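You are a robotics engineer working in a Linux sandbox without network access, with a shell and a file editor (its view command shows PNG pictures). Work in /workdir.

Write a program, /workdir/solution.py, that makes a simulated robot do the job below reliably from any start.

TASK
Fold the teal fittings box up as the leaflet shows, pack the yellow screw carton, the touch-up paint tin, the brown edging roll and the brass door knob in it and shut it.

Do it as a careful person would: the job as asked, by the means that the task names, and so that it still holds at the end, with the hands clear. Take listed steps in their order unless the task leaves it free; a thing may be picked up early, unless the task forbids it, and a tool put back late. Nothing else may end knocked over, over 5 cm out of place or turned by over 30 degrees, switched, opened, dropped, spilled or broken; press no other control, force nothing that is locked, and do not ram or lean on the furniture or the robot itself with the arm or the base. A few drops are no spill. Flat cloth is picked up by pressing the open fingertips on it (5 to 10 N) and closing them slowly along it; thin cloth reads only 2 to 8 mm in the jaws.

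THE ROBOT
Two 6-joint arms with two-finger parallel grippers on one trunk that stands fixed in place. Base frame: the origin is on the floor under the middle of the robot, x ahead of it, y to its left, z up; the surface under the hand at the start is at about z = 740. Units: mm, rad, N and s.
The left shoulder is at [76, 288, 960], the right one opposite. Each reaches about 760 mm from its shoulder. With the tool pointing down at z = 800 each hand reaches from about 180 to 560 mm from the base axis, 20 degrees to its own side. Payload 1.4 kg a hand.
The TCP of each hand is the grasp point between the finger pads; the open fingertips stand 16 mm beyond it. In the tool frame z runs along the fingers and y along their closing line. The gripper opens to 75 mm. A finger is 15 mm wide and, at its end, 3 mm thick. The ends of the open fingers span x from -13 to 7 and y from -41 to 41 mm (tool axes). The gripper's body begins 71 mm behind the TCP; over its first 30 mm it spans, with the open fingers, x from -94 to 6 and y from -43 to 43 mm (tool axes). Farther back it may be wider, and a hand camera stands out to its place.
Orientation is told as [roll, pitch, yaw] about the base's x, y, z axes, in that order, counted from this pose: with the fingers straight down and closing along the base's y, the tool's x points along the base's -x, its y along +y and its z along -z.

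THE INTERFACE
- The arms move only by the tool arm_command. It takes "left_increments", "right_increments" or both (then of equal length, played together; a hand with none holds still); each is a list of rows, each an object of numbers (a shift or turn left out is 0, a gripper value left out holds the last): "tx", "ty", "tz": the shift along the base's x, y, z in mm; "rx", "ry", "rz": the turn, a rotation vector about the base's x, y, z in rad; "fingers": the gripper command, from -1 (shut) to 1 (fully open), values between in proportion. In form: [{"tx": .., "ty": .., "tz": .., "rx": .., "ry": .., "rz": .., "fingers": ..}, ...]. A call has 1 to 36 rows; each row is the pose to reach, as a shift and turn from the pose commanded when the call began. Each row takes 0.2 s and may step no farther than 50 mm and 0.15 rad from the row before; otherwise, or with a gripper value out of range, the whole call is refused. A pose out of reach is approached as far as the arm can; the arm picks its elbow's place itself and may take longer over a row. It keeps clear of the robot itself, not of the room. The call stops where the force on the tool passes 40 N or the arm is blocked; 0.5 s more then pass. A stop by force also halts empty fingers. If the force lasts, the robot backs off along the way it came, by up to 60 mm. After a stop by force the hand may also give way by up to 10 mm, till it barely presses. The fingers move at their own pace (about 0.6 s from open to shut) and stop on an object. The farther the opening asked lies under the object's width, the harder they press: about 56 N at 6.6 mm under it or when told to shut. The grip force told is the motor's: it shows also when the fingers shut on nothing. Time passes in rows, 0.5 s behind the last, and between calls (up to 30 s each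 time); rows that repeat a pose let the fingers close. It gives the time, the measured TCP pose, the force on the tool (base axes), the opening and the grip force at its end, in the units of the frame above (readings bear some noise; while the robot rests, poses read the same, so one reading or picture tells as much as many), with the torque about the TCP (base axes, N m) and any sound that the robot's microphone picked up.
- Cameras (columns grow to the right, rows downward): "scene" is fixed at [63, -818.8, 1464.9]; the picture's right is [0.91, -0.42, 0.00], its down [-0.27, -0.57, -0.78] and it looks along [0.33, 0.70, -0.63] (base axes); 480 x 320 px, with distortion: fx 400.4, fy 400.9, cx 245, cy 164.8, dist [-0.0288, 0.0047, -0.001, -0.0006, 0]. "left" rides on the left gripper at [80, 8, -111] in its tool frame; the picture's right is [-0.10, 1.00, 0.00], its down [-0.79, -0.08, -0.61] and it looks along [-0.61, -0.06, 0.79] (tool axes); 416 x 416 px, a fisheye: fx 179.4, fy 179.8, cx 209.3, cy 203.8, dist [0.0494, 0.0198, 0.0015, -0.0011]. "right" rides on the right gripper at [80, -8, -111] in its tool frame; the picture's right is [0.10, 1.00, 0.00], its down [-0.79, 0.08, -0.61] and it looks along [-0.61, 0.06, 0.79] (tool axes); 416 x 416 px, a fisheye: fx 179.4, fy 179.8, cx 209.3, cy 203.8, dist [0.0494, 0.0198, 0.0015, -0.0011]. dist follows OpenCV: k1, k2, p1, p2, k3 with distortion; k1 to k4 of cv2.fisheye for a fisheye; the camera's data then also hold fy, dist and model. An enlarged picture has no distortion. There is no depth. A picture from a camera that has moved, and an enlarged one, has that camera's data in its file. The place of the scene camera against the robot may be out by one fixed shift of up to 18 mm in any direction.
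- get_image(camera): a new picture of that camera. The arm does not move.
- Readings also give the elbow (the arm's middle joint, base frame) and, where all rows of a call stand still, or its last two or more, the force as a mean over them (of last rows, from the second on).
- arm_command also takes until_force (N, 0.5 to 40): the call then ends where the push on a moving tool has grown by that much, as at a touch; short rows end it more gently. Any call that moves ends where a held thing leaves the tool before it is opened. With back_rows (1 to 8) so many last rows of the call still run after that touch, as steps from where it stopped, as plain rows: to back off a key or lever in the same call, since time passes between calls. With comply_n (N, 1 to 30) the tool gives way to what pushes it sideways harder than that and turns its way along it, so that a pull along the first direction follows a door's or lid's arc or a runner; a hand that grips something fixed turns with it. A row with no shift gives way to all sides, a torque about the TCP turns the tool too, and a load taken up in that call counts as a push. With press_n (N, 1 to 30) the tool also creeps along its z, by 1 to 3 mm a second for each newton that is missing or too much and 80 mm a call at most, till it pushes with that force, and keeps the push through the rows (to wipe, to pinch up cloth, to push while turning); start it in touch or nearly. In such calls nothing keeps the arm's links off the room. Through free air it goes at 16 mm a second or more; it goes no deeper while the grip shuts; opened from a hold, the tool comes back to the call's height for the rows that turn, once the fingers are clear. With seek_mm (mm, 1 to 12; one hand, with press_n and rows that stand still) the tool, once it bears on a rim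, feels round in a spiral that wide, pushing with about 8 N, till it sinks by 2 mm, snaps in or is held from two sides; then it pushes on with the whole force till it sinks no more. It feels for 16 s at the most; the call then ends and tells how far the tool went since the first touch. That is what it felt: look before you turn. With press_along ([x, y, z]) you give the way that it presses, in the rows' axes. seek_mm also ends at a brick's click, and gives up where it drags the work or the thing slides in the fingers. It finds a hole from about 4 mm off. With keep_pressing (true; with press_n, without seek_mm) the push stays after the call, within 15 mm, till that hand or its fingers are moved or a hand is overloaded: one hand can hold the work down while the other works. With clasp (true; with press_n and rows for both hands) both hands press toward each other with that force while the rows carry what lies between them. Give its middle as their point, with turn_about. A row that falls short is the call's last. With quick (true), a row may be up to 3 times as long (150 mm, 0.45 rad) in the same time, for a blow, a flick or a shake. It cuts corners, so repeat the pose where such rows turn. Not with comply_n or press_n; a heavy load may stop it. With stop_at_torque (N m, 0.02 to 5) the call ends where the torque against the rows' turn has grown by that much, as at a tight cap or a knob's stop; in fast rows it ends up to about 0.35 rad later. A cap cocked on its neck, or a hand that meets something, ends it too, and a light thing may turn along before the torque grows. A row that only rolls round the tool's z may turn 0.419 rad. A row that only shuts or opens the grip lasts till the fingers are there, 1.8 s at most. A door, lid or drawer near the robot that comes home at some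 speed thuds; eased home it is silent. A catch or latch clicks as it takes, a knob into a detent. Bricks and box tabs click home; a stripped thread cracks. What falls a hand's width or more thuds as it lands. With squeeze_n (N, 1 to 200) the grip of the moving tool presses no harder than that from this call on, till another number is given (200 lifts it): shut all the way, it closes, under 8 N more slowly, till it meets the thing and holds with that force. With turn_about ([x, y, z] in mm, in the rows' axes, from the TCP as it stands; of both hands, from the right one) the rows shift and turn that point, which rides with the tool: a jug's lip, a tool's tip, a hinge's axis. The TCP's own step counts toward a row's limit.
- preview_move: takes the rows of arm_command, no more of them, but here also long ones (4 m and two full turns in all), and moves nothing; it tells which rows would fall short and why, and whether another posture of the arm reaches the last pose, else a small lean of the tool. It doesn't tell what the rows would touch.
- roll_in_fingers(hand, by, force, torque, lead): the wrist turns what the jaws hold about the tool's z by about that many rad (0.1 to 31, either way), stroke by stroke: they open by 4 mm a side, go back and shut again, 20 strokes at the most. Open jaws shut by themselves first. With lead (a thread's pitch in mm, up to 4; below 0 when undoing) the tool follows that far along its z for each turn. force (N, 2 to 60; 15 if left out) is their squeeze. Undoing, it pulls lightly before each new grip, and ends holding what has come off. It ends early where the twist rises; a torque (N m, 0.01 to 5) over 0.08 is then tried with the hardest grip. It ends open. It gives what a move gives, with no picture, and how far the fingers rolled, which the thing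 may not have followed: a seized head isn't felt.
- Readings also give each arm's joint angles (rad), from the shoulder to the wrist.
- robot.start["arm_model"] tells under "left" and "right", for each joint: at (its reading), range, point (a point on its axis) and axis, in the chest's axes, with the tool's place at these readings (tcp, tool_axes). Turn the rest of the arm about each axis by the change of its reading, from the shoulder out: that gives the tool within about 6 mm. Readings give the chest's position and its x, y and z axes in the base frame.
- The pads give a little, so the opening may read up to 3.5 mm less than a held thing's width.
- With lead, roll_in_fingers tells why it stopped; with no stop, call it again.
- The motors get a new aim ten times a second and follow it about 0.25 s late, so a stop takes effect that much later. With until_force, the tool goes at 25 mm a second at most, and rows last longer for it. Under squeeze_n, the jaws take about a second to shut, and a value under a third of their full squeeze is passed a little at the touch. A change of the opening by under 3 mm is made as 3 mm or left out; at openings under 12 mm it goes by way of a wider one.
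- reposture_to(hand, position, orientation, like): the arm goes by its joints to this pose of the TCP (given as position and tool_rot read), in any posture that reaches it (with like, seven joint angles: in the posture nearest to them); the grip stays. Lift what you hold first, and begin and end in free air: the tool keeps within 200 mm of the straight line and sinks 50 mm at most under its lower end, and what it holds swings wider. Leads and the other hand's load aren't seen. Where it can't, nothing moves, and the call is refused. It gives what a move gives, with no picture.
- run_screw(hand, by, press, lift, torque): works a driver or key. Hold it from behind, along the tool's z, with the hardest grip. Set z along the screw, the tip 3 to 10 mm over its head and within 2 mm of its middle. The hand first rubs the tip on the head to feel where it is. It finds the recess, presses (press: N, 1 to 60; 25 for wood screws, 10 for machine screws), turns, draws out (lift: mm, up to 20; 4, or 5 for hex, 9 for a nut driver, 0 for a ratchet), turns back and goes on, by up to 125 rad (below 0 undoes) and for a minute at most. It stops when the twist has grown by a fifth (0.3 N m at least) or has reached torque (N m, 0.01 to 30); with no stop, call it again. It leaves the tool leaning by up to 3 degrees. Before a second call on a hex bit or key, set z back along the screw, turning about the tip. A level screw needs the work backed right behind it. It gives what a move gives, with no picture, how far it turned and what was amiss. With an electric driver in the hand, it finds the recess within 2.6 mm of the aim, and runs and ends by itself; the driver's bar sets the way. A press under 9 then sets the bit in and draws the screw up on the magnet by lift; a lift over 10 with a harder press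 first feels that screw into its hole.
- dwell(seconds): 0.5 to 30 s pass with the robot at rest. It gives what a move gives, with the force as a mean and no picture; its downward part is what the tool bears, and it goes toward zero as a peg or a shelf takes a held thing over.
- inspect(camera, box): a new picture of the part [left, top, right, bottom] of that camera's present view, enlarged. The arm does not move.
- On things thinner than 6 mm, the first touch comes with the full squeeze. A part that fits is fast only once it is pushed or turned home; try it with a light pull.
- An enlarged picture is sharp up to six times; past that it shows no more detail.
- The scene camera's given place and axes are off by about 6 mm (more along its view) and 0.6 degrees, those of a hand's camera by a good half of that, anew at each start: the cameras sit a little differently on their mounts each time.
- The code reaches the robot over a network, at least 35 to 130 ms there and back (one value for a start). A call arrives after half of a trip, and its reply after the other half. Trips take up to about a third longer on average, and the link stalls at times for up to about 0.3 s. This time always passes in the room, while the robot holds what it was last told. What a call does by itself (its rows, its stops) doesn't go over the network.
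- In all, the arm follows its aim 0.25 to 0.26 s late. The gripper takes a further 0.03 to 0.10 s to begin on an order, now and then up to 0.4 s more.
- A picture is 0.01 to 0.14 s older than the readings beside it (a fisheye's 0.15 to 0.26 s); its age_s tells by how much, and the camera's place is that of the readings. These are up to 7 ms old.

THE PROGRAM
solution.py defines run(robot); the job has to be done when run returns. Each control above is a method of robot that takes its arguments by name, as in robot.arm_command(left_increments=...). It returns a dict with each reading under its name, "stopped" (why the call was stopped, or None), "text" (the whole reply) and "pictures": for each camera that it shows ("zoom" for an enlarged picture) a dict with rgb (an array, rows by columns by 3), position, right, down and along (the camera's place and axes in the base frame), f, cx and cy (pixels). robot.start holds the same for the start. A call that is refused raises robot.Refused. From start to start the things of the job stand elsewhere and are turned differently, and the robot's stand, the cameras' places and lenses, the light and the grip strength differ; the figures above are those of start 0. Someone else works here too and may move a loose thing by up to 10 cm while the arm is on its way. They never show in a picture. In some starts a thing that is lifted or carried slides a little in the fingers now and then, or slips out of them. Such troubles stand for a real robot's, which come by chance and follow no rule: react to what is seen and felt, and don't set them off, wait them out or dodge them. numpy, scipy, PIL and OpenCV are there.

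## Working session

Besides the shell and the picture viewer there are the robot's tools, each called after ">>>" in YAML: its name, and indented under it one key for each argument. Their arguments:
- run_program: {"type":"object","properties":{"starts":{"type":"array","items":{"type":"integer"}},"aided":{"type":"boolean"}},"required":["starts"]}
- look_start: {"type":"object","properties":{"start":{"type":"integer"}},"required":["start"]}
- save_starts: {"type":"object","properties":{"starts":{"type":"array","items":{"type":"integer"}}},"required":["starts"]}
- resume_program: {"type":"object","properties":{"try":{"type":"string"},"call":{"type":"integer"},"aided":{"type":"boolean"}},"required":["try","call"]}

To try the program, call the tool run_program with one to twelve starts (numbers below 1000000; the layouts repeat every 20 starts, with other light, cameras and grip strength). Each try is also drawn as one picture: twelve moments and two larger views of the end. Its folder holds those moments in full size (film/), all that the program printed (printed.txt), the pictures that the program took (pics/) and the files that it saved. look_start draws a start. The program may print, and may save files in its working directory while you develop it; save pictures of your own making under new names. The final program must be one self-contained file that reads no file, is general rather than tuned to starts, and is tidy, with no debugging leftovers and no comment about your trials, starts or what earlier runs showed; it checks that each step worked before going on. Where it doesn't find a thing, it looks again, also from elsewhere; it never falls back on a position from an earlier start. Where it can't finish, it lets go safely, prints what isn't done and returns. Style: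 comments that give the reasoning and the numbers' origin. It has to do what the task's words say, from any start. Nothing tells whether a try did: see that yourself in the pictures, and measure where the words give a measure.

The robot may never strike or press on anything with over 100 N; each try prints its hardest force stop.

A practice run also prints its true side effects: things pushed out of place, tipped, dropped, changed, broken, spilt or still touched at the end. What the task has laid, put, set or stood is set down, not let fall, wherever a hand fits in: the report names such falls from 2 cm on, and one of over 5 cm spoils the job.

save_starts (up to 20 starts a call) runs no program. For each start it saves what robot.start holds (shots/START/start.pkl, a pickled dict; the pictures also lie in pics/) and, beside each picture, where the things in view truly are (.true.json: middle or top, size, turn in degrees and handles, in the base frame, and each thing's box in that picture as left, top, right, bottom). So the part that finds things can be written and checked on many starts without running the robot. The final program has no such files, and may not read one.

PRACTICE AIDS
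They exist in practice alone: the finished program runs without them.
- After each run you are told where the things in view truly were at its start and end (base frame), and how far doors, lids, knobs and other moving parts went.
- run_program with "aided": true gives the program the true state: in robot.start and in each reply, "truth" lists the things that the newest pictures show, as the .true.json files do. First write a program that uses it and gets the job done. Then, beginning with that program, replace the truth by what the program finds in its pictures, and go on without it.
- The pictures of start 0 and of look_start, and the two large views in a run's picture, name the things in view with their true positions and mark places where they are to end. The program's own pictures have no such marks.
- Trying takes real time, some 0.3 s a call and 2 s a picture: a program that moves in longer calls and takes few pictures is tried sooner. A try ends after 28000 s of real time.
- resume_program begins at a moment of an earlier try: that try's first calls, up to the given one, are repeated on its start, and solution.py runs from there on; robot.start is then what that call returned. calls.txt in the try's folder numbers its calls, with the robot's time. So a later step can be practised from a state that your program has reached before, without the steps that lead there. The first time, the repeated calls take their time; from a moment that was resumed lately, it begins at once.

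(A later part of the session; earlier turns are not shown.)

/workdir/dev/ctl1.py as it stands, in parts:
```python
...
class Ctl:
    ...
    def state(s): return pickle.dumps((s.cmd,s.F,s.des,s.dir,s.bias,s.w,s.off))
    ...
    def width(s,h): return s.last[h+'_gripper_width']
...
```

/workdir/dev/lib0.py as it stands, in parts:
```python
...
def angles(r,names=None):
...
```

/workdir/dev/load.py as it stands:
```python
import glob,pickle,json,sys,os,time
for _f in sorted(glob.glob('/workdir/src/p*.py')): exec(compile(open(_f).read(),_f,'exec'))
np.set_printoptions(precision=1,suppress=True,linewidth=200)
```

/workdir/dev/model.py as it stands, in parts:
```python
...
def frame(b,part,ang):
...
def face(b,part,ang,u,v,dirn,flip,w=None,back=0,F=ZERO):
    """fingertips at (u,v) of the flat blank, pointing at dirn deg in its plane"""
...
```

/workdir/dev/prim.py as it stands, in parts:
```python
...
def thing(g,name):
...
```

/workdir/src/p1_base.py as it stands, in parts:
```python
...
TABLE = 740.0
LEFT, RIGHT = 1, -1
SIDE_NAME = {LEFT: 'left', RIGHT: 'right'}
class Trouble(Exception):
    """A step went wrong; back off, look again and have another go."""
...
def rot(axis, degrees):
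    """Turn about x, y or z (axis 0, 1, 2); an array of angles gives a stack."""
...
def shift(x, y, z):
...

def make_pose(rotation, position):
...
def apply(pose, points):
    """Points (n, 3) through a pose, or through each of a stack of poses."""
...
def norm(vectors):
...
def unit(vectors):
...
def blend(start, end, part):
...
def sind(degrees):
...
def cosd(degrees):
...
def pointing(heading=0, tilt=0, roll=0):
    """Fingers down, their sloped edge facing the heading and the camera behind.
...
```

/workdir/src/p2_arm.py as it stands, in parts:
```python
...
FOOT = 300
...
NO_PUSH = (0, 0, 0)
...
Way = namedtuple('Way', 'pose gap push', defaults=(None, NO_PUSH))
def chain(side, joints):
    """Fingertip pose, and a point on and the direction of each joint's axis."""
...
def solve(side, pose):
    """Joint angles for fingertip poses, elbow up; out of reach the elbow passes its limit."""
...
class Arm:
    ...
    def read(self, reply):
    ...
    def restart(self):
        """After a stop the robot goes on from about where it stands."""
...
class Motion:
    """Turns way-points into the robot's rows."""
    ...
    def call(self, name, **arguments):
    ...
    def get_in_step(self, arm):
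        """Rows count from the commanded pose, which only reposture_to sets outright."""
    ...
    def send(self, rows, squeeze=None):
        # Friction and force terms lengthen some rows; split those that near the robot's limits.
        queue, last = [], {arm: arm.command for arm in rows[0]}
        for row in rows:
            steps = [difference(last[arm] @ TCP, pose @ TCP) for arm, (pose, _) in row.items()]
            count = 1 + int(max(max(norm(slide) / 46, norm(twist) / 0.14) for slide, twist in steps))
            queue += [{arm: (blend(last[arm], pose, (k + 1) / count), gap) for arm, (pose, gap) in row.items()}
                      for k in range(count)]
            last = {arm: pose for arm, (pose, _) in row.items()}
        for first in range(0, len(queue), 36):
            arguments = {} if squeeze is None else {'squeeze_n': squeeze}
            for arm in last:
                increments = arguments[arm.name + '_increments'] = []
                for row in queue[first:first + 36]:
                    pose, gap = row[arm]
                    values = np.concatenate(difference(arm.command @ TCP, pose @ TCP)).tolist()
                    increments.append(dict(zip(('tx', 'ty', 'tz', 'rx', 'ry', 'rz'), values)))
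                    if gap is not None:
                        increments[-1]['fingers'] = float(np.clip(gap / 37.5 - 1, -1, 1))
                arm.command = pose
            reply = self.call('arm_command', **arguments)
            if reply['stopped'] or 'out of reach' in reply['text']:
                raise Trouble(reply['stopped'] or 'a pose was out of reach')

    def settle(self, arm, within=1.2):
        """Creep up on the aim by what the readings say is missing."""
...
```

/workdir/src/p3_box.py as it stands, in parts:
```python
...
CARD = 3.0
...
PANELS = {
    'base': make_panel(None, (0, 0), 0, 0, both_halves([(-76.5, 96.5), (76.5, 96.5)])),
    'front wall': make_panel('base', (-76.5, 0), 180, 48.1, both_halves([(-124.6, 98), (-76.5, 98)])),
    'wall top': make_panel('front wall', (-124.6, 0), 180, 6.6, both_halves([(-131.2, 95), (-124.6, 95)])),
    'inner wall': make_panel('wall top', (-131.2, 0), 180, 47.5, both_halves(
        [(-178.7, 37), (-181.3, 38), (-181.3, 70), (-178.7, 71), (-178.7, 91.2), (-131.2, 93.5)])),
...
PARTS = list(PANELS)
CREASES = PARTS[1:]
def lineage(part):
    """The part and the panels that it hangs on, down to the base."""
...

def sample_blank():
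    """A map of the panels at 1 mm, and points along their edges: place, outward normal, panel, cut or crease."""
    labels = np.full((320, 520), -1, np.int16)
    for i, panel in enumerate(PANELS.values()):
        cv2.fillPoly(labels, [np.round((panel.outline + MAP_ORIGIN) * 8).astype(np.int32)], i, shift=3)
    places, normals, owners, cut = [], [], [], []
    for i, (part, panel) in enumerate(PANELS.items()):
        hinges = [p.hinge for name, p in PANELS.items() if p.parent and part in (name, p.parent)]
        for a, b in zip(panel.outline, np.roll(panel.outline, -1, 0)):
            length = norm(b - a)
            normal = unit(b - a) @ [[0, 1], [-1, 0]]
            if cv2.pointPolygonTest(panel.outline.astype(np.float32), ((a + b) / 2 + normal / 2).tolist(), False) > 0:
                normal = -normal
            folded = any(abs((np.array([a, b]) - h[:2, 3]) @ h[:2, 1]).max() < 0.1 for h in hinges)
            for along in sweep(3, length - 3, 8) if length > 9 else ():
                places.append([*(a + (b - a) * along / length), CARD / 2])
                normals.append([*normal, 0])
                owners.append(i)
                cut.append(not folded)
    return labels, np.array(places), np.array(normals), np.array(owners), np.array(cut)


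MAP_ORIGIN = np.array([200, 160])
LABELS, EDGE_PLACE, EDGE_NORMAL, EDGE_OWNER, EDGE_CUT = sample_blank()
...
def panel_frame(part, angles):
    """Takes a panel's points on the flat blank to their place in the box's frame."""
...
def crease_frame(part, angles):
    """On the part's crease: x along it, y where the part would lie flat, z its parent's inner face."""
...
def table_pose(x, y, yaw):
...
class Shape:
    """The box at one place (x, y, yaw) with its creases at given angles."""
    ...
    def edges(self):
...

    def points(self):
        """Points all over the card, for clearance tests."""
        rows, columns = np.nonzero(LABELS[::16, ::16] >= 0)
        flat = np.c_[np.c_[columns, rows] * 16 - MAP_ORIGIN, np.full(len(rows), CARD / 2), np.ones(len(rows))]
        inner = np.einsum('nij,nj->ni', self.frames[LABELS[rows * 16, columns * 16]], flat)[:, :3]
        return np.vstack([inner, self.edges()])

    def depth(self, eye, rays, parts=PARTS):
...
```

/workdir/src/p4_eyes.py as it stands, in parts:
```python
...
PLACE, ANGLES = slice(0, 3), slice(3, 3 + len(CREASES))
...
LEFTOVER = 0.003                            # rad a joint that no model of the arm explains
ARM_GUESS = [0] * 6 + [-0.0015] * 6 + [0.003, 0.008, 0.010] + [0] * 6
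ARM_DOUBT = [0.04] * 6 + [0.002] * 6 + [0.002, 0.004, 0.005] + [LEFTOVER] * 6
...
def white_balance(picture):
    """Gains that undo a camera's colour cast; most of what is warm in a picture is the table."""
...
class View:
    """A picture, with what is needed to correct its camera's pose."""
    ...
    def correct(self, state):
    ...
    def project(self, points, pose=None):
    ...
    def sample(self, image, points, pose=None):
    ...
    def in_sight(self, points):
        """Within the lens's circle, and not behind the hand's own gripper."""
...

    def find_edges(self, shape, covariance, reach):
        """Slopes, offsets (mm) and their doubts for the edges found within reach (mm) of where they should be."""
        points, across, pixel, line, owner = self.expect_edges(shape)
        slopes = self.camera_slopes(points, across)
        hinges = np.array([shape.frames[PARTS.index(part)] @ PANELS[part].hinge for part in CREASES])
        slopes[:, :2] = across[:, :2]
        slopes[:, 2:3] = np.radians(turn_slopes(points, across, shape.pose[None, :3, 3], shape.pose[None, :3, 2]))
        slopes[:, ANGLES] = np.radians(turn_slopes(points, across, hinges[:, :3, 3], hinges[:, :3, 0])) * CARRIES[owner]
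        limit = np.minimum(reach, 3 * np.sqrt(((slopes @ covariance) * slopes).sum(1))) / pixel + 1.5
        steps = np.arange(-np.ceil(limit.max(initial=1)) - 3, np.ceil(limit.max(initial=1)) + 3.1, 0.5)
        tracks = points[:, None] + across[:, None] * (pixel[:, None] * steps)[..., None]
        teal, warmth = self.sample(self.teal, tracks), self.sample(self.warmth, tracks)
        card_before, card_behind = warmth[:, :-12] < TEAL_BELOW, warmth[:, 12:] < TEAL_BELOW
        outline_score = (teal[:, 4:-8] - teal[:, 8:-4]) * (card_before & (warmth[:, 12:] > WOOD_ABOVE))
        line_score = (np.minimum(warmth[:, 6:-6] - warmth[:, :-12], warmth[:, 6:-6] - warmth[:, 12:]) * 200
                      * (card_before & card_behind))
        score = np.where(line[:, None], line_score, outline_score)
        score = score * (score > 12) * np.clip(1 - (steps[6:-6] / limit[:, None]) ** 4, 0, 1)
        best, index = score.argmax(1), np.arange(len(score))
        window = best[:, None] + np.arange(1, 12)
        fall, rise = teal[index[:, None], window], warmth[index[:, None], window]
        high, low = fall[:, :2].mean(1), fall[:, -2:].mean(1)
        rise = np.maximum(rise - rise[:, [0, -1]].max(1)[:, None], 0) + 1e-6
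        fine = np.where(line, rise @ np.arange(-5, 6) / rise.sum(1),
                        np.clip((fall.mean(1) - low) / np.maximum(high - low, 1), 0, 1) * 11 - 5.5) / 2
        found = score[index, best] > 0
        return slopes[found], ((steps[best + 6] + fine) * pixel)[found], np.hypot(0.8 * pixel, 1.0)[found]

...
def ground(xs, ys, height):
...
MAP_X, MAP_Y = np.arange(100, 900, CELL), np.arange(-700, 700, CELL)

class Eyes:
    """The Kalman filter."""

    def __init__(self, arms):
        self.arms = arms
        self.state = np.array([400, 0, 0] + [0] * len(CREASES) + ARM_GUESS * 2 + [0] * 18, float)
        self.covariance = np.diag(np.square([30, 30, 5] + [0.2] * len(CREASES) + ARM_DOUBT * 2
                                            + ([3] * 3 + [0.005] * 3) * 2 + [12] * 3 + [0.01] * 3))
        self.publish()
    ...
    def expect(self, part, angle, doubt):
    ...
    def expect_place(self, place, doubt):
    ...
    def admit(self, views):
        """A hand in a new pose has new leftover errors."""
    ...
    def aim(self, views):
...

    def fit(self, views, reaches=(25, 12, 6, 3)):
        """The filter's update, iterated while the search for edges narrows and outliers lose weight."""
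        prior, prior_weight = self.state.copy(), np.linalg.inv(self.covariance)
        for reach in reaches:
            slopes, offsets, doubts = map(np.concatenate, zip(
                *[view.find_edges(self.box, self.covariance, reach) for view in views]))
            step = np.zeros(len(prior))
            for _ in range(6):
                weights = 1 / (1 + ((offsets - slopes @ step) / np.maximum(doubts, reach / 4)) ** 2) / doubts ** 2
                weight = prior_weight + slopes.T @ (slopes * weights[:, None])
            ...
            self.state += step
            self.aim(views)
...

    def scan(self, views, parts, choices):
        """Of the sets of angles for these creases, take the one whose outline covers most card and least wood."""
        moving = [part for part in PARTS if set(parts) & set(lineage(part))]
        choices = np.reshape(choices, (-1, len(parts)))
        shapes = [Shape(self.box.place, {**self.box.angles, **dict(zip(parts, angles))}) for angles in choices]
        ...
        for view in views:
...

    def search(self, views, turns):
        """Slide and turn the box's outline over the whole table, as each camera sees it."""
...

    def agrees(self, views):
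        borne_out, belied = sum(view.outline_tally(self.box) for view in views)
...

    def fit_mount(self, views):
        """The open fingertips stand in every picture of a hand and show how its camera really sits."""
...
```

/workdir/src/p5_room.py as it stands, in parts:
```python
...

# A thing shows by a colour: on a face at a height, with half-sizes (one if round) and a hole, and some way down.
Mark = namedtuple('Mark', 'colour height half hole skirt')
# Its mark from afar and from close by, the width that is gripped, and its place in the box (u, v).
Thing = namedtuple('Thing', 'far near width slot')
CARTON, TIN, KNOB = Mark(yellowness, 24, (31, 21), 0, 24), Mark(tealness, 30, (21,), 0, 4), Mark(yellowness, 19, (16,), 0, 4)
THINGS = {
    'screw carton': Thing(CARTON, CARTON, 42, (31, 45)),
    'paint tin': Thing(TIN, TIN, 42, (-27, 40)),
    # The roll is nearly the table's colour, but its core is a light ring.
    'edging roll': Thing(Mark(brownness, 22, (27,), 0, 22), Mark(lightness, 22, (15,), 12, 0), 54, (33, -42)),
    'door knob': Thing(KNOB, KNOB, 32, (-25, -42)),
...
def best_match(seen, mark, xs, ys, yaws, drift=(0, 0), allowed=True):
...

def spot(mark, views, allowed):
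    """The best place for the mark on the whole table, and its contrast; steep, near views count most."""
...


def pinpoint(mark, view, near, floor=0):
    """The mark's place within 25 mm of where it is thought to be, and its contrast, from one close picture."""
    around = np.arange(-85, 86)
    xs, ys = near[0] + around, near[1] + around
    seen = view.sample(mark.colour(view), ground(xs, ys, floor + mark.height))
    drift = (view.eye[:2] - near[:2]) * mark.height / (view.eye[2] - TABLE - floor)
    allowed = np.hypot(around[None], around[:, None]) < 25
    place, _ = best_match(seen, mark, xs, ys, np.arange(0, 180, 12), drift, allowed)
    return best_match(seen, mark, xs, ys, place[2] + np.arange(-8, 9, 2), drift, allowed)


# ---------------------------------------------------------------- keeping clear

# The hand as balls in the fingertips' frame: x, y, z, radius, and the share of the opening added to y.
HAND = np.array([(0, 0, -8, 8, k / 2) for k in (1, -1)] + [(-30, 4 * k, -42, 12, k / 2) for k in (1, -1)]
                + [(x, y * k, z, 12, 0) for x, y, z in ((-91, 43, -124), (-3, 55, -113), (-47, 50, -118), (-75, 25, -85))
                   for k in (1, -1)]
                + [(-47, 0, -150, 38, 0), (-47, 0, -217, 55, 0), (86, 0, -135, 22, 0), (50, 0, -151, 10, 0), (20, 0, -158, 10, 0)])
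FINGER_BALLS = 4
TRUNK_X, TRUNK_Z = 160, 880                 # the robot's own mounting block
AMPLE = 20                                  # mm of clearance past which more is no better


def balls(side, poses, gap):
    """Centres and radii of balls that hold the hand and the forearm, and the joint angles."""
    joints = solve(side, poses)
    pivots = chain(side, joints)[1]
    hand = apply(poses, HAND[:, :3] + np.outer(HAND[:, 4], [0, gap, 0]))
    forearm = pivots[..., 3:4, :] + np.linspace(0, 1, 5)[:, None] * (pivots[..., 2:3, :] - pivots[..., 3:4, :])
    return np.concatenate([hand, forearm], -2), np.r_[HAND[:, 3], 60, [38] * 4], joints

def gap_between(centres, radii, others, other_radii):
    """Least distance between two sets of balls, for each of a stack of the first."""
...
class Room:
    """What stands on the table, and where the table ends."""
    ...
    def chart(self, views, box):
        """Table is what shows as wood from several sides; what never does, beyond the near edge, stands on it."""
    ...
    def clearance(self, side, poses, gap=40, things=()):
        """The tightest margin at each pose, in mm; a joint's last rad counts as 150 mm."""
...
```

```bash
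cd /workdir && python3 - <<'E'
def sub(f,a,b):
    s=open(f).read(); assert s.count(a)==1,(f,a,s.count(a)); open(f,'w').write(s.replace(a,b))
f='src/p5_room.py'; s=open(f).read()
a=s.index('def spot(mark'); b=s.index('# ---------------------------------------------------------------- keeping clear')
s=s[:a]+'''def pinpoint(mark, view, near, floor=0):
    """The mark's place within 32 mm of where it is thought to be, and its contrast, from one close picture."""
    around = np.arange(-90, 91)
    xs, ys = near[0] + around, near[1] + around
    points = ground(xs, ys, floor + mark.height)
    seen = view.sample(mark.colour(view), points)
    drift = (view.eye[:2] - near[:2]) * mark.height / (view.eye[2] - TABLE - floor)
    allowed = np.hypot(around[None], around[:, None]) < 32
    place, _ = best_match(seen, mark, xs, ys, np.arange(0, 180, 12), drift, allowed)
    return best_match(seen, mark, xs, ys, place[2] + np.arange(-8, 9, 2), drift, allowed)


def spot(thing, views, allowed):
    """The thing's place on the whole table, or None; steep, near views count most, and the best has to confirm it."""
    points = ground(MAP_X, MAP_Y, thing.far.height)
    weights = np.array([view.in_sight(points) * (view.eye[2] - TABLE) ** 2 / norm(points - view.eye) ** 4 for view in views])
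    seen = np.array([view.sample(thing.far.colour(view), points) for view in views])
    seen = (seen * weights).sum(0) / (weights.sum(0) + 1e-8)
    found = []
    for _ in range(4):
        guess, contrast = best_match(seen, thing.far, MAP_X, MAP_Y, np.arange(0, 180, 15), allowed=allowed)
        around = norm(points[..., :2] - guess[:2]) < 40
        place, close_contrast = pinpoint(thing.near, views[weights[:, around].min(1).argmax()], guess)
        found.append((contrast / thing.far.least + close_contrast / thing.near.least, place))
        allowed = allowed & ~around
    score, place = max(found, key=lambda candidate: candidate[0])
    return place if score > 2 else None


'''+s[b:]
s=s.replace('''# A thing shows by a colour: on a face at a height, with half-sizes (one if round) and a hole, and some way down.
Mark = namedtuple('Mark', 'colour height half hole skirt')''','''# A thing shows by a colour: on a face at a height, with half-sizes (one if round) and a hole, and some way
# down its sides.  The least contrast that counts is some 60 % of what a good picture gives.
Mark = namedtuple('Mark', 'colour height half hole skirt least')''')
s=s.replace('''CARTON, TIN, KNOB = Mark(yellowness, 24, (31, 21), 0, 24), Mark(tealness, 30, (21,), 0, 4), Mark(yellowness, 19, (16,), 0, 4)''',
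'''CARTON = Mark(yellowness, 24, (31, 21), 0, 24, 0.55)
TIN = Mark(tealness, 30, (21,), 0, 4, 0.5)
KNOB = Mark(yellowness, 19, (16,), 0, 4, 0.5)''')
s=s.replace("Mark(brownness, 22, (27,), 0, 22), Mark(lightness, 22, (15,), 12, 0)","Mark(brownness, 22, (27,), 0, 22, 0.2), Mark(lightness, 22, (15,), 12, 0, 0.2)")
open(f,'w').write(s)

# ---- arm: a stop
sub('src/p2_arm.py',"""            if reply['stopped'] or 'out of reach' in reply['text']:
                raise""","""            if reply['stopped'] or 'out of reach' in reply['text']:
                for arm in last:
                    arm.restart()
                raise""")
# ---- box
sub('src/p3_box.py','''def sample_blank():''','''def moved_by(creases):
    return [part for part in PARTS if set(creases) & set(lineage(part))]


def sample_blank():''')
sub('src/p3_box.py','''    def points(self):
        """Points all over the card, for clearance tests."""
        rows, columns = np.nonzero(LABELS[::16, ::16] >= 0)
        flat = np.c_[np.c_[columns, rows] * 16 - MAP_ORIGIN, np.full(len(rows), CARD / 2), np.ones(len(rows))]
        inner = np.einsum('nij,nj->ni', self.frames[LABELS[rows * 16, columns * 16]], flat)[:, :3]
        return np.vstack([inner, self.edges()])
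''','''    def points(self, without=()):
        """Points all over the card, for clearance tests."""
        rows, columns = np.nonzero(LABELS[::16, ::16] >= 0)
        owners = LABELS[rows * 16, columns * 16]
        flat = np.c_[np.c_[columns, rows] * 16 - MAP_ORIGIN, np.full(len(rows), CARD / 2), np.ones(len(rows))]
        points = np.vstack([np.einsum('nij,nj->ni', self.frames[owners], flat)[:, :3], self.edges()])
        return points[~np.isin(np.r_[owners, EDGE_OWNER], [PARTS.index(part) for part in without])]
''')
# ---- eyes
f='src/p4_eyes.py'
sub(f,'''    def find_edges(self, shape, covariance, reach):''','''    def find_edges(self, shape, covariance, reach, ignored=()):''')
sub(f,'''        found = score[index, best] > 0
''','''        found = (score[index, best] > 0) & ~np.isin(owner, [PARTS.index(part) for part in ignored])
''')
sub(f,'''    def fit(self, views, reaches=(25, 12, 6, 3)):''','''    def fit(self, views, reaches=(25, 12, 6, 3), ignored=()):''')
sub(f,'view.find_edges(self.box, self.covariance, reach)','view.find_edges(self.box, self.covariance, reach, ignored)')
sub(f,'''        moving = [part for part in PARTS if set(parts) & set(lineage(part))]
''','''        moving = moved_by(parts)
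''')
sub(f,'''    def agrees(self, views):''','''    def track(self, views, slack, loose=None):
        """Follow the box, which may have slid by some slack (mm); loose creases may be at any of their choices."""
        self.admit(views)
        self.covariance[ANGLES, ANGLES] += np.eye(len(CREASES)) * (slack / 6) ** 2
        if loose:
            self.expect_place(self.box.place, slack)
            self.fit(views, ignored=moved_by(loose.creases))
            for part, angle in zip(loose.creases, self.scan(views, *loose)):
                self.expect(part, angle, 5)
        self.expect_place(self.box.place, slack)
        self.fit(views)
        return self.agrees(views)

    def agrees(self, views):''')
sub(f,'''class Eyes:''','''Loose = namedtuple('Loose', 'creases choices')


class Eyes:''')
sub(f,"ARM_GUESS = [0] * 6 + [-0.0015] * 6 + [0.003, 0.008, 0.010] + [0] * 6","ARM_GUESS = [0] * 6 + [-0.002, -0.001, -0.001, -0.0015, 0, -0.0005] + [0.002, 0.0075, 0.007] + [0] * 6")
E
cat > src/p6_worker.py <<'E'
# ---------------------------------------------------------------- choosing a way

# One way to make a move: the hand, its key poses in the frame of the box or a thing, its opening, its
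# clearance from the card, a handicap in mm of clearance, and what the move needs to know to go this way.
Option = namedtuple('Option', 'side poses gap free cost choice')
BOTH = (LEFT, RIGHT)
ON_TABLE = table_pose(0, 0, 0)


def options(sides, poses, gap, card, cost, choice):
    """The same poses for each of these hands; the fingers may touch the card, the rest of the hand not."""
    poses = np.array(poses)
    body = HAND[FINGER_BALLS:]
    free = gap_between(apply(poses, body[:, :3]), body[:, 3], card, 0).min()
    return [Option(side, poses, gap, min(AMPLE, 2 * free + 8), cost, choice) for side in sides]


def card_points(angles, without=()):
    """The card in the box's own frame."""
    return Shape((0, 0, 0), angles).points(without) - [0, 0, TABLE]


def mirrored(side, x, y, z, heading, tilt, roll):
    """A pose given for the left hand, for either hand."""
    return shift(x, y * side, z) @ pointing(heading * side, tilt, roll * side)


def backed(pose, distance):
    return pose @ shift(0, 0, -distance)


def raised(pose, height):
    return shift(0, 0, height) @ pose


# ---------------------------------------------------------------- getting about and looking

# Out of the other arm's way, with the camera turned to the box.
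REST = (310, 430, 860, 15, 0, -42)
# First the table from high up, then the blank from low down, in poses as varied as those of the work.
HIGH_VIEWS = [(340, 230, 930, -20, 0, 0), (440, 150, 900, -70, 0, 0), (490, 260, 900, 0, 30, 0),
              (420, 260, 900, 85, 0, 0), (400, 420, 900, 10, 0, 0)]
LOW_VIEWS = [(420, 110, 820, 0, 20, -40), (490, 60, 830, -25, 35, 0), (430, 60, 820, 0, 25, 35),
             (380, 40, 820, -30, 0, 0), (420, 80, 820, 55, -15, 0), (340, 120, 820, -110, 0, 0)]
WIDE_REACHES = (50, 30, 18, 10, 5, 3)       # for the pictures of an arm whose errors aren't known yet


class Worker:
    """Moves about and looks, whatever the job."""

    def __init__(self, robot):
        self.motion = Motion(robot)
        self.arms = self.motion.arms
        self.eyes = Eyes(self.arms)
        self.room = Room()
        self.gains = {camera: white_balance(picture) for camera, picture in robot.start['pictures'].items()}
        self.scene = View(robot.start['pictures']['scene'], self.gains['scene'])
        self.loose = None                   # the creases that were worked on since the last look

    @property
    def box(self):
        return self.eyes.box

    def other(self, arm):
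        return self.arms[-arm.side]

    def way(self, pose, gap=None, push=NO_PUSH):
        """A way-point given in the box's frame."""
        return Way(self.box.pose @ pose, gap, self.box.pose[:3, :3] @ push)

    def ways(self, poses):
        return [self.way(pose) for pose in poses]

    def move(self, arm, ways, **pace):
        self.motion.move({arm: ways}, **pace)

    def rate(self, option, places, things=()):
        """The option's tightest margin, less its handicap, with its frame at each of these places."""
        poses = table_pose(*np.transpose(places))[:, None] @ option.poses
        return np.minimum(self.room.clearance(option.side, poses, option.gap, things).min(1), option.free) - option.cost

    def choose(self, choices, place=None, beside=None, things=None):
        """The best option here, and its rating; beside is the pose or poses that the other hand has meanwhile."""
        place = self.box.place if place is None else place
        ratings = []
        for option in choices:
            rating = self.rate(option, [place], self.room.things if things is None else things)[0]
            if beside is not None:
                centres, radii, _ = balls(-option.side, np.reshape(beside, (-1, 4, 4)), 10)
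                apart = gap_between(*balls(option.side, table_pose(*place) @ option.poses, option.gap)[:2],
                                    centres.reshape(-1, 3), np.tile(radii, len(centres)))
                rating = min(rating, apart.min() - option.cost)
            ratings.append(rating)
        return choices[np.argmax(ratings)], max(ratings)

    def route(self, arm, goal):
        """Up, across by the joints and down again, as low as the box, the room and the other arm allow."""
        start, other = arm.aim(), self.other(arm)
        others = balls(other.side, other.aim(), other.width)[:2]
        card, home = self.box.points()[::2], np.array([330, 330 * arm.side])
        best = -np.inf, None
        for back, height in itertools.product((0, 50, 120), (815, 850, 890, 940, 1000)):
            ends = [make_pose(pose[:3, :3], [*(pose[:2, 3] + back * unit(home - pose[:2, 3])), max(pose[2, 3], height)])
                    for pose in (start, goal)]
            first, last = solve(arm.side, np.array(ends))
            across = chain(arm.side, np.linspace(first, last, int(abs(last - first).max() / 0.15) + 2))[0]
            poses = np.array([blend(start, ends[0], 0.6), *ends, *across, blend(goal, ends[1], 0.6)])
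            centres, radii, _ = balls(arm.side, poses, max(arm.gap, 40))
            # Near its two ends a path may be as close to the card as they are.
            leeway = np.maximum(0, 45 - np.minimum(*[norm(poses[:, :3, 3] - end[:3, 3]) for end in (start, goal)]))
            score = min(AMPLE, self.room.clearance(arm.side, poses, arm.gap, self.room.things).min(),
                        gap_between(centres, radii, *others).min() - 15,
                        (gap_between(centres, radii, card, 0) + leeway).min()) - height / 60 - back / 30
            if score > best[0]:
                best = score, [ends[0], *across[1:-1], ends[1], goal]
        return best[1]

    def travel(self, arm, goal, gap=None):
        self.move(arm, [Way(pose, gap) for pose in self.route(arm, goal)], step=35, turn=7, hold=1,
                  squeeze=None if gap is None else 200)
        if not arm.in_step:
            self.motion.get_in_step(arm)

    def rest(self, arm):
        pose = mirrored(arm.side, *REST)
        if norm(arm.aim()[:3, 3] - pose[:3, 3]) > 20:
            self.travel(arm, pose, 75)

    def picture(self, arm):
        return View(self.motion.call('get_image', camera=arm.name)['pictures'][arm.name], self.gains[arm.name], arm)

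    def scene_picture(self):
        """The scene camera's view of the box, enlarged."""
        self.scene.correct(self.eyes.state)
        pixels = self.scene.project(self.box.points())
        low, high = np.clip([pixels.min(0) - 25, pixels.max(0) + 25], 0, self.scene.rgb.shape[1::-1]).astype(int)
        reply = self.motion.call('inspect', camera='scene', box=[*low.tolist(), *high.tolist()])
        return View(reply['pictures']['zoom'], self.gains['scene'])

    def tour(self, arm, poses):
        """Pictures from those of these poses that are clear of the room."""
        for numbers in poses:
            pose = mirrored(arm.side, *numbers)
            if self.room.clearance(arm.side, pose, 75) > 0:
                self.travel(arm, pose, 75)
                yield self.picture(arm)
        self.rest(arm)

    def survey(self):
        """Find the blank, learn the errors of the arms and cameras from it, and map the table."""
        for arm in self.arms.values():
            self.motion.get_in_step(arm)
        self.rest(self.arms[RIGHT])
        high = [view for arm in self.arms.values() for view in self.tour(arm, HIGH_VIEWS)]
        self.eyes.aim(high)
        self.eyes.expect_place(self.eyes.search(high, np.arange(-180, 180, 6)), 35)
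        for view in high:
            self.eyes.admit([view])
            self.eyes.fit([view], WIDE_REACHES)
        self.eyes.admit(high)
        self.room.chart(high, self.box)
        for arm in self.arms.values():
            views = [view for view in high if view.side == arm.side]
            for view in self.tour(arm, LOW_VIEWS):
                views.append(view)
                self.eyes.admit([view])
                self.eyes.fit([view])
            self.eyes.fit_mount(views)
        scene = [self.scene_picture()]
        self.eyes.admit(scene + high)
        self.eyes.fit(scene, WIDE_REACHES)
        self.look()
        return high

    def look(self, slack=8):
        """See where the box and its loose creases are: from where the hands stand, else from better places."""
        views = [self.picture(arm) for arm in self.arms.values()] + [self.scene_picture()]
        if not self.eyes.track(views, slack, self.loose):
            raise Trouble('the box does not look as expected')
        self.loose = None

    def hover(self, arm, pose, gap):
        """Go to a pose in the box's frame, and correct it by a picture from there."""
        self.travel(arm, self.box.pose @ pose, gap)
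        if not self.eyes.track([self.picture(arm)], 3):
            raise Trouble('the box has moved')
        self.move(arm, self.way(pose))
        self.motion.settle(arm)

    def view_pose(self, arm, target):
        """A clear pose with the camera 25 cm from a point, looking at it aslant."""
        heading = np.degrees(np.arctan2(target[1] - FOOT * arm.side, target[0] - 60))
        card, choices = self.box.points() - [0, 0, TABLE], []
        for turn, tilt, distance in itertools.product((0, -30, 30), (25, 40, 10), (130, 180)):
            pose = shift(*target - [0, 0, TABLE]) @ pointing(heading + turn, tilt) @ shift(-80, 0, -distance)
            choices += options([arm.side], [pose, backed(pose, -70)], 75, card, len(choices) / 4, pose)
        return ON_TABLE @ self.choose(choices, (0, 0, 0), self.other(arm).aim())[0].choice

    def find_box(self):
        """Look from both sides, and search the whole table if the box is not about where it was."""
        views = [self.scene_picture()]
        for arm in self.arms.values():
            views.append(self.picture(arm))
            self.travel(arm, self.view_pose(arm, apply(self.box.pose, [50, 0, 20])), 75)
            views.append(self.picture(arm))
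            self.rest(arm)
        before = self.eyes.state.copy(), self.eyes.covariance.copy()
        if not self.eyes.track(views, 10, self.loose):
            self.eyes.state, self.eyes.covariance = before
            self.eyes.aim(views)
            self.eyes.expect_place(self.eyes.search(views, np.arange(-60, 61, 5)), 10)
            if not self.eyes.track(views, 10, self.loose):
                raise Trouble('the box is not to be found')
        self.loose = None


E
cat > src/p7_moves.py <<'E'
# ---------------------------------------------------------------- the moves, in the box's frame

# A crease keeps about 0.64 (fold - 12) degrees of a fold that is held for 10 s, so square takes a fold of 146.
OVERFOLD, HOLD_SECONDS, SQUARE = 146, 10, 86
DONE_FROM = 79                              # the next panels push a crease the rest of the way
SIDES = ['left side', 'right side']
EARS = {side: [f'{name} front ear', f'{name} back ear'] for side, name in SIDE_NAME.items()}
FRONT = ['front wall', 'wall top', 'inner wall']
LID_FLAPS = ['left wing', 'right wing', 'flap']
BACK = ['back wall', 'lid']
FLAT = dict.fromkeys(CREASES, 0)
SIDES_UP = {**FLAT, **dict.fromkeys(SIDES, SQUARE)}
EARS_IN = {**SIDES_UP, **dict.fromkeys(EARS[LEFT] + EARS[RIGHT], SQUARE)}
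LOCKED = {**dict.fromkeys(SIDES + [EARS[LEFT][0], EARS[RIGHT][0]], 89.5), **dict(zip(FRONT, (89.5, 87, 93)))}
TRAY = {**EARS_IN, **LOCKED}
CREASED = {**TRAY, **dict.fromkeys(LID_FLAPS, SQUARE)}
FLIPS = (1, -1)


def across_crease(flip, tilt):
    """Fingers down and closing across a crease; flip says which way along it they face."""
    return pointing(90 - 90 * flip, tilt)


def face_grip(part, angles, angle, radius, flip, tilt, along=0):
    """The fingers on both faces of a panel folded by an angle, coming from its free edge, leaning by tilt."""
    return (crease_frame(part, angles) @ rot(0, angle) @ shift(along, radius, 0) @ rot(0, -90)
            @ across_crease(flip, tilt))


# A flat panel can't be gripped.  One finger presses on its neighbour, the other stands on the table
# beyond its edge; squeezing and rolling about the first lifts that edge.

def prise_pose(part, flip, tilt, roll, gap):
    inner_finger = shift(0, PANELS[part].length - 68, CARD / 2 + 4 * sind(tilt))
    return PANELS[part].hinge @ inner_finger @ rot(0, roll) @ shift(0, gap / 2, 0) @ across_crease(flip, tilt)


def prise_options(part, angles):
    card, choices = card_points(angles), []
    for flip, tilt in itertools.product(FLIPS, (0, 8, 15, 22)):
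        poses = [prise_pose(part, flip, tilt, roll, 75) for roll in (0, 24)]
        choices += options(BOTH, poses + [raised(poses[0], 50)], 75, card, abs(tilt - 13) / 3, (flip, tilt))
    return choices


# Lower than 50 degrees the hand would lie on the table, so a low panel is taken at that slope, by a
# finger slid under its edge as deep as the table allows, and is then folded only far enough for a deep grip.
LOWEST_GRIP, SHALLOW_BELOW, GRIP_GAP = 50, 35, 26


def fold_plan(part, angle, flip, tilt):
    """The grip's radius, the poses of the way in, and the angles to grip at, fold to and let go at."""
    length, slope = PANELS[part].length, max(angle, LOWEST_GRIP)
    depth = min(22, (length * sind(angle) - 4.5) / sind(slope) - 5 * sind(tilt))
    shallow = angle < SHALLOW_BELOW
    edge = shift(0, length * cosd(angle), length * sind(angle))
    entry = edge @ rot(0, slope) @ shift(0, -depth, shallow * (GRIP_GAP / 2 - 3)) @ rot(0, -90) @ across_crease(flip, tilt)
    if shallow:
        offsets = [(0, 14, 30), (0, 14, 0), (0, 0, 0)]
    else:
        offsets = np.outer([depth + 25, depth + 8, 0], [0, cosd(slope), sind(slope)])
    way_in = PANELS[part].hinge @ shift(*np.transpose(offsets)) @ entry
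    return length - depth, way_in, (slope, 95, 55) if shallow else (slope, OVERFOLD, 88)


def fold_options(part, angles):
    card, choices = card_points(angles, moved_by([part])), []
    for flip, tilt in itertools.product(FLIPS, (0, 15, 28, 40, 50)):
        radius, way_in, turns = fold_plan(part, angles[part], flip, tilt)
        poses = [way_in[0], *face_grip(part, FLAT, np.array(turns), radius, flip, tilt)]
        # A shallow grip holds less card the more it leans.
        cost = tilt / (5 if angles[part] < SHALLOW_BELOW else 15) + 10 * (tilt > 40)
        choices += options(BOTH, poses, GRIP_GAP, card, cost, (flip, tilt))
    return choices


def handle(part, angle, flip, tilt, along=0):
    """A raised side is the box's handle."""
    return face_grip(part, FLAT, np.clip(angle, LOWEST_GRIP, 90), 25.5, flip, tilt, along)


def handle_options(parts, angles, sides=BOTH):
    choices = []
    for part, flip, tilt in itertools.product(parts, FLIPS, (-15, 0, 15, 30)):
        grip = handle(part, angles[part], flip, tilt)
        choices += options(sides, [grip, backed(grip, 45)], 40, card_points(angles, moved_by([part])),
                           abs(tilt - 10) / 8, (part, flip, tilt))
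    return choices


def ear_grip(part, angles, angle, flip, tilt):
    """An ear is gripped from above, 38 mm out, so that the hand turns about an upright axis."""
    return face_grip(part, angles, angle, 38, flip, tilt)


def ear_options(part, angles, side):
    card, choices = card_points(angles, [part]), []
    upward = np.sign(crease_frame(part, angles)[2, 0])
    # Where the wrist can't turn all the way, the grip starts ahead by a lead and pulls the ear into line.
    for flip, lean, lead in itertools.product(FLIPS, (-20, -10, 0, 10, 20), (0, 15, 30)):
        tilt, start = lean - 90 * flip * upward, max(angles[part], lead)
        poses = ear_grip(part, angles, np.linspace(start, OVERFOLD, 4), flip, tilt)
        choices += options([side], [backed(poses[0], 45), *poses], 30, card, (abs(lean) + lead) / 10, (flip, tilt, start))
    return choices


# The front wall, its top and the inner wall curl up together.  The tray is tipped to lift their free edge for a grip.
TIPPED = shift(76.5, 0, 1) @ rot(1, 9) @ shift(-76.5, 0, 0)


def curl_grip(each, flip, tilt):
    return face_grip('inner wall', dict.fromkeys(FRONT, each), each, 27, flip, tilt, along=-20)


def curl_options(angles):
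    card, choices = card_points(angles, FRONT), []
    for flip, tilt in itertools.product(FLIPS, (0, 15, 30)):
        poses = curl_grip(np.array([17, 37]), flip, tilt)
        choices += options([RIGHT], [*poses, backed(poses[0], 45)], 44, card, tilt / 5, (flip, tilt))
    return choices


# How the three creases share a growing turn when the inner wall is pushed from outside.
CURL = np.array([(0, 0, 0), (16, 8, 28), (43, 13, 40), (79, 15, 45), (90, 19, 58), (90, 21, 90), (90, 25, 118)])
ROLLING_V, ROLLING_TILT = -66, 20
# Then the fingers straddle both walls and close in: the outer and the inner finger's distance
# from the front wall, their height, and the push toward the lid and upward.
STRADDLE = [(-22, 36, 48, 0, -4), (-18, 33, 35, 0, -4), (-12, 29, 25, 0, -4),
            (-1.5, 22, 19, 3, -4), (-1.5, 15, 18, 4, -4), (-1.5, 8, 18, 3, -3)]
BASE_PRESS = shift(35, 25, CARD) @ pointing(-30, 8, -24)
WALL_PRESS = shift(-71.5, 70, 53) @ pointing(-90, 25, 0)


def curl_angles(total):
    return {part: np.interp(total, CURL.sum(1), column) for part, column in zip(FRONT, CURL.T)}


def rolling_way(total):
    """One finger pushes the inner wall up and over, first by its edge, then by its face; the other comes to lie outside."""
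    wall = panel_frame('inner wall', curl_angles(total))
    edge, to_crease, inward = apply(wall, [-178.7, ROLLING_V, CARD / 2]), wall[:3, 0], wall[:3, 2]
    hand = pointing(90, ROLLING_TILT, -np.interp(total, [60, 170], [20, 0]))
    along_fingers, toward_lid = hand[:3, 2], -hand[:3, 1]
    finger = edge + (16 * along_fingers - 4 * toward_lid if total < 100 else 16 * to_crease - 3.5 * inward)
    gap = min(np.interp(total, [150, 175], [0, 62]), max(finger[0] + 76.5 + 22, 0))
    return shift(*finger - toward_lid * gap / 2) @ hand, gap, inward * np.interp(total, [16, 170], [0.8, 3.5])


def straddle_way(outer, inner, height, push_u, push_z):
    pose = shift(-76.5 + (outer + inner) / 2, ROLLING_V, height) @ pointing(90, ROLLING_TILT)
    return pose, inner - outer, (push_u, 0, push_z)


def back_angles(total):
    return {'back wall': np.minimum(total, 90), 'lid': np.maximum(total - 90, 0)}


BACK_LIFT = 75


def back_grip(angles, total, flip, tilt):
    """The left wing is the handle for the lid and the back wall."""
    return face_grip('left wing', {**angles, **back_angles(total)}, angles['left wing'], 20, flip, tilt)


def back_options(angles):
    card, choices = card_points(angles, moved_by(BACK)), []
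    for flip, tilt in itertools.product(FLIPS, (-30, -20, -10, 0, 10, 20, 30)):
        poses = back_grip(angles, np.linspace(0, BACK_LIFT, 4), flip, tilt)
        choices += options([LEFT], [backed(poses[0], 45), *poses], 30, card, abs(tilt) / 10, (flip, tilt))
    return choices


GRIP_HEIGHT = 9                             # of the fingertips over a thing's underside
CARRY_TILTS = (20, 10, 30, 0, 38)


def pick_options(thing, tilt, card):
    """In the thing's own frame; the carton is taken across its width."""
    choices = []
    for heading in range(0, 360, 180 if len(thing.near.half) > 1 else 20):
        grip = shift(0, 0, GRIP_HEIGHT) @ pointing(heading, tilt)
        choices += options(BOTH, [grip, raised(grip, 65)], 75, card, abs(tilt - 20) / 4, grip)
    return choices


def slot_options(thing, tilt, angles, sides=BOTH):
    """The left pair is gripped along the box and the right pair across it: there the fingers have room."""
    card, choices = card_points(angles), []
    for heading in (-90, 90) if thing.slot[1] > 0 else (0, 180):
        grip = shift(*thing.slot, CARD + 0.5 + GRIP_HEIGHT) @ pointing(heading, tilt)
        choices += options(sides, [grip, raised(grip, 62)], thing.width + 9, card, 0, grip)
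    return choices


PUSH_V, FLAP_V = 40, -50


def lid_push(total, start):
    """Shut fingers push the lid up by its far edge and then down by its face; the back wall takes most of the turn first."""
    wall = min(88 + 2 * np.clip((total - 140) / 15, 0, 1), start['back wall'] + 0.85 * (total - sum(map(start.get, BACK))))
    lid = panel_frame('lid', {'back wall': wall, 'lid': total - wall})
    hand = pointing(-90, np.interp(total, [15, 95], [38, 15]), -np.interp(total, [15, 95, 170], [35, 5, 8]))
    if total <= 90:
        finger = apply(lid, [269, PUSH_V, 0]) + 20 * hand[:3, 2] + 4.5 * hand[:3, 1]
    else:
        finger = apply(lid, [np.interp(total, [90, 150], [248, 215]), PUSH_V, 0]) + 3 * sind(total) * hand[:3, 1]
    return shift(*finger) @ hand


def flap_push(u, z):
    return shift(u, FLAP_V, z) @ pointing(90, 0, -35)


def one_option(side, poses, gap=0):
    return [Option(side, np.array(poses), gap, AMPLE, 0, None)]


# Each stage is done at one place of the box (x, y, yaw): near the one where the arms have most room on
# a clear table, and such that each of its needs has a good option.

def panel_needs(part, angles):
    return [prise_options(part, angles)] + [fold_options(part, {**angles, part: angle}) for angle in (17, 46)]


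def sides_stage():
    needs = [need for part in SIDES for need in panel_needs(part, FLAT)]
    for side, part in zip(BOTH, SIDES):
        needs += [handle_options([part], SIDES_UP, [side])] + [ear_options(ear, SIDES_UP, side) for ear in EARS[side]]
    return (400, 0, 0), needs


def front_stage():
    rolling = [rolling_way(total)[0] for total in (52, 110, 175)] + [straddle_way(*STRADDLE[-1])[0]]
    return (430, 30, 40), [handle_options(SIDES[:1], EARS_IN, [LEFT]), curl_options(EARS_IN), one_option(RIGHT, rolling, 30),
                           one_option(LEFT, [BASE_PRESS, WALL_PRESS, raised(WALL_PRESS, 40)])]


def lid_stage():
    return (330, -90, 45), [need for part in LID_FLAPS for need in panel_needs(part, CREASED)]


def closing_stage():
    ajar = {**CREASED, 'back wall': 12, 'lid': 12}
    needs = [back_options(CREASED), handle_options(SIDES[1:], CREASED, [RIGHT]),
             one_option(LEFT, [lid_push(total, ajar) for total in (24, 60, 90, 130, 180)]),
             one_option(RIGHT, [flap_push(-95, 76), flap_push(-60, 62)])]
    return (330, -90, 45), needs + [slot_options(thing, 20, ajar, [np.sign(thing.slot[1])]) for thing in THINGS.values()]


E
cat > dev/v3.py <<'E'
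exec(open('dev/rep.py').read())
D=pickle.load(open('/tmp/D.pkl','rb'))
w=Worker.__new__(Worker); w.room=Room()
for st in(sides_stage,front_stage,lid_stage,closing_stage):
    t0=time.time(); nom,needs=st(); print(st.__name__,nom,round(time.time()-t0,1))
    for n in needs:
        r=[w.rate(o,[nom])[0] for o in n]; i=np.argsort(r)[::-1][:3]
        print('   ',len(n),' | '.join(f"{r[k]:.0f} {n[k].side} free {n[k].free:.0f} {n[k].choice if np.ndim(np.array(n[k].choice,object))<2 else ''}" for k in i))
E
python3 dev/v3.py
```

```text
sides_stage (400, 0, 0) 0.5
    16 19 1 free 20 (1, 15) | 18 1 free 20 (1, 8) | 17 -1 free 20 (1, 22)
    20 20 1 free 20 (1, 0) | 17 1 free 20 (1, 15) | 14 1 free 20 (1, 28)
    20 13 1 free 20 (1, 40) | -3 1 free 20 (1, 28) | -68 1 free 20 (1, 15)
    16 19 -1 free 20 (-1, 15) | 18 -1 free 20 (-1, 8) | 17 1 free 20 (-1, 22)
    20 20 -1 free 20 (-1, 0) | 17 -1 free 20 (-1, 15) | 14 -1 free 20 (-1, 28)
    20 13 -1 free 20 (-1, 40) | -3 -1 free 20 (-1, 28) | -68 -1 free 20 (-1, 15)
    8 19 1 free 20 ('left side', 1, 15) | 19 1 free 20 ('left side', 1, 0) | 18 1 free 20 ('left side', 1, 30)
    30 14 1 free 20 (-1, np.float64(90.0), 30) | 12 1 free 20 (-1, np.float64(100.0), 30) | -5 1 free 20 (-1, np.float64(80.0), 30)
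    30 -6 1 free 20 (1, np.float64(100.0), 0) | -7 1 free 20 (1, np.float64(100.0), 15) | -9 1 free 20 (1, np.float64(100.0), 30)
    8 19 -1 free 20 ('right side', -1, 15) | 19 -1 free 20 ('right side', -1, 0) | 18 -1 free 20 ('right side', -1, 30)
    30 14 -1 free 20 (1, np.float64(90.0), 30) | 12 -1 free 20 (1, np.float64(100.0), 30) | -5 -1 free 20 (1, np.float64(80.0), 30)
    30 -6 -1 free 20 (-1, np.float64(100.0), 0) | -7 -1 free 20 (-1, np.float64(100.0), 15) | -9 -1 free 20 (-1, np.float64(100.0), 30)
front_stage (430, 30, 40) 0.0
    8 19 1 free 20 ('left side', 1, 15) | 19 1 free 20 ('left side', -1, 0) | 19 1 free 20 ('left side', 1, 0)
    6 7 -1 free 20 (-1, 0) | 1 -1 free 20 (1, 15) | -10 -1 free 20 (1, 30)
    1 20 -1 free 20 None
    1 20 1 free 20 None
lid_stage (330, -90, 45) 0.1
    16 19 1 free 20 (1, 15) | 18 1 free 20 (1, 8) | 17 -1 free 20 (1, 22)
    20 20 1 free 20 (1, 0) | 17 1 free 20 (1, 15) | 16 1 free 20 (-1, 0)
    20 18 -1 free 20 (1, 28) | -2 -1 free 1 (1, 40) | -30 -1 free -16 (1, 50)
    16 17 -1 free 20 (-1, 22) | -58 -1 free 20 (-1, 15) | -104 -1 free 20 (-1, 8)
    20 12 -1 free 20 (-1, 40) | -32 -1 free -12 (-1, 50) | -88 -1 free 20 (-1, 28)
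    20 -2 -1 free 1 (-1, 40) | -30 -1 free -16 (-1, 50) | -88 -1 free 20 (-1, 28)
    16 19 1 free 20 (1, 15) | 18 1 free 20 (1, 8) | 17 1 free 20 (1, 22)
    20 12 1 free 20 (1, 40) | 0 1 free 20 (1, 50) | -50 1 free 20 (1, 28)
    20 2 1 free 13 (1, 40) | -24 1 free 3 (1, 50) | -51 1 free 20 (1, 28)
closing_stage (330, -90, 45) 0.0
    14 17 1 free 20 (1, -30) | 8 1 free 20 (-1, 10) | -0 1 free 20 (1, -20)
    8 19 -1 free 20 ('right side', -1, 15) | 19 -1 free 20 ('right side', -1, 0) | 18 -1 free 20 ('right side', -1, 30)
    1 20 1 free 20 None
    1 -19 -1 free 20 None
    2 20 1 free 20  | -154 1 free 20 
    2 6 1 free 20  | -137 1 free 20 
    2 20 -1 free 20  | -141 -1 free 20 
    2 20 -1 free 20  | -136 -1 free 20 
```

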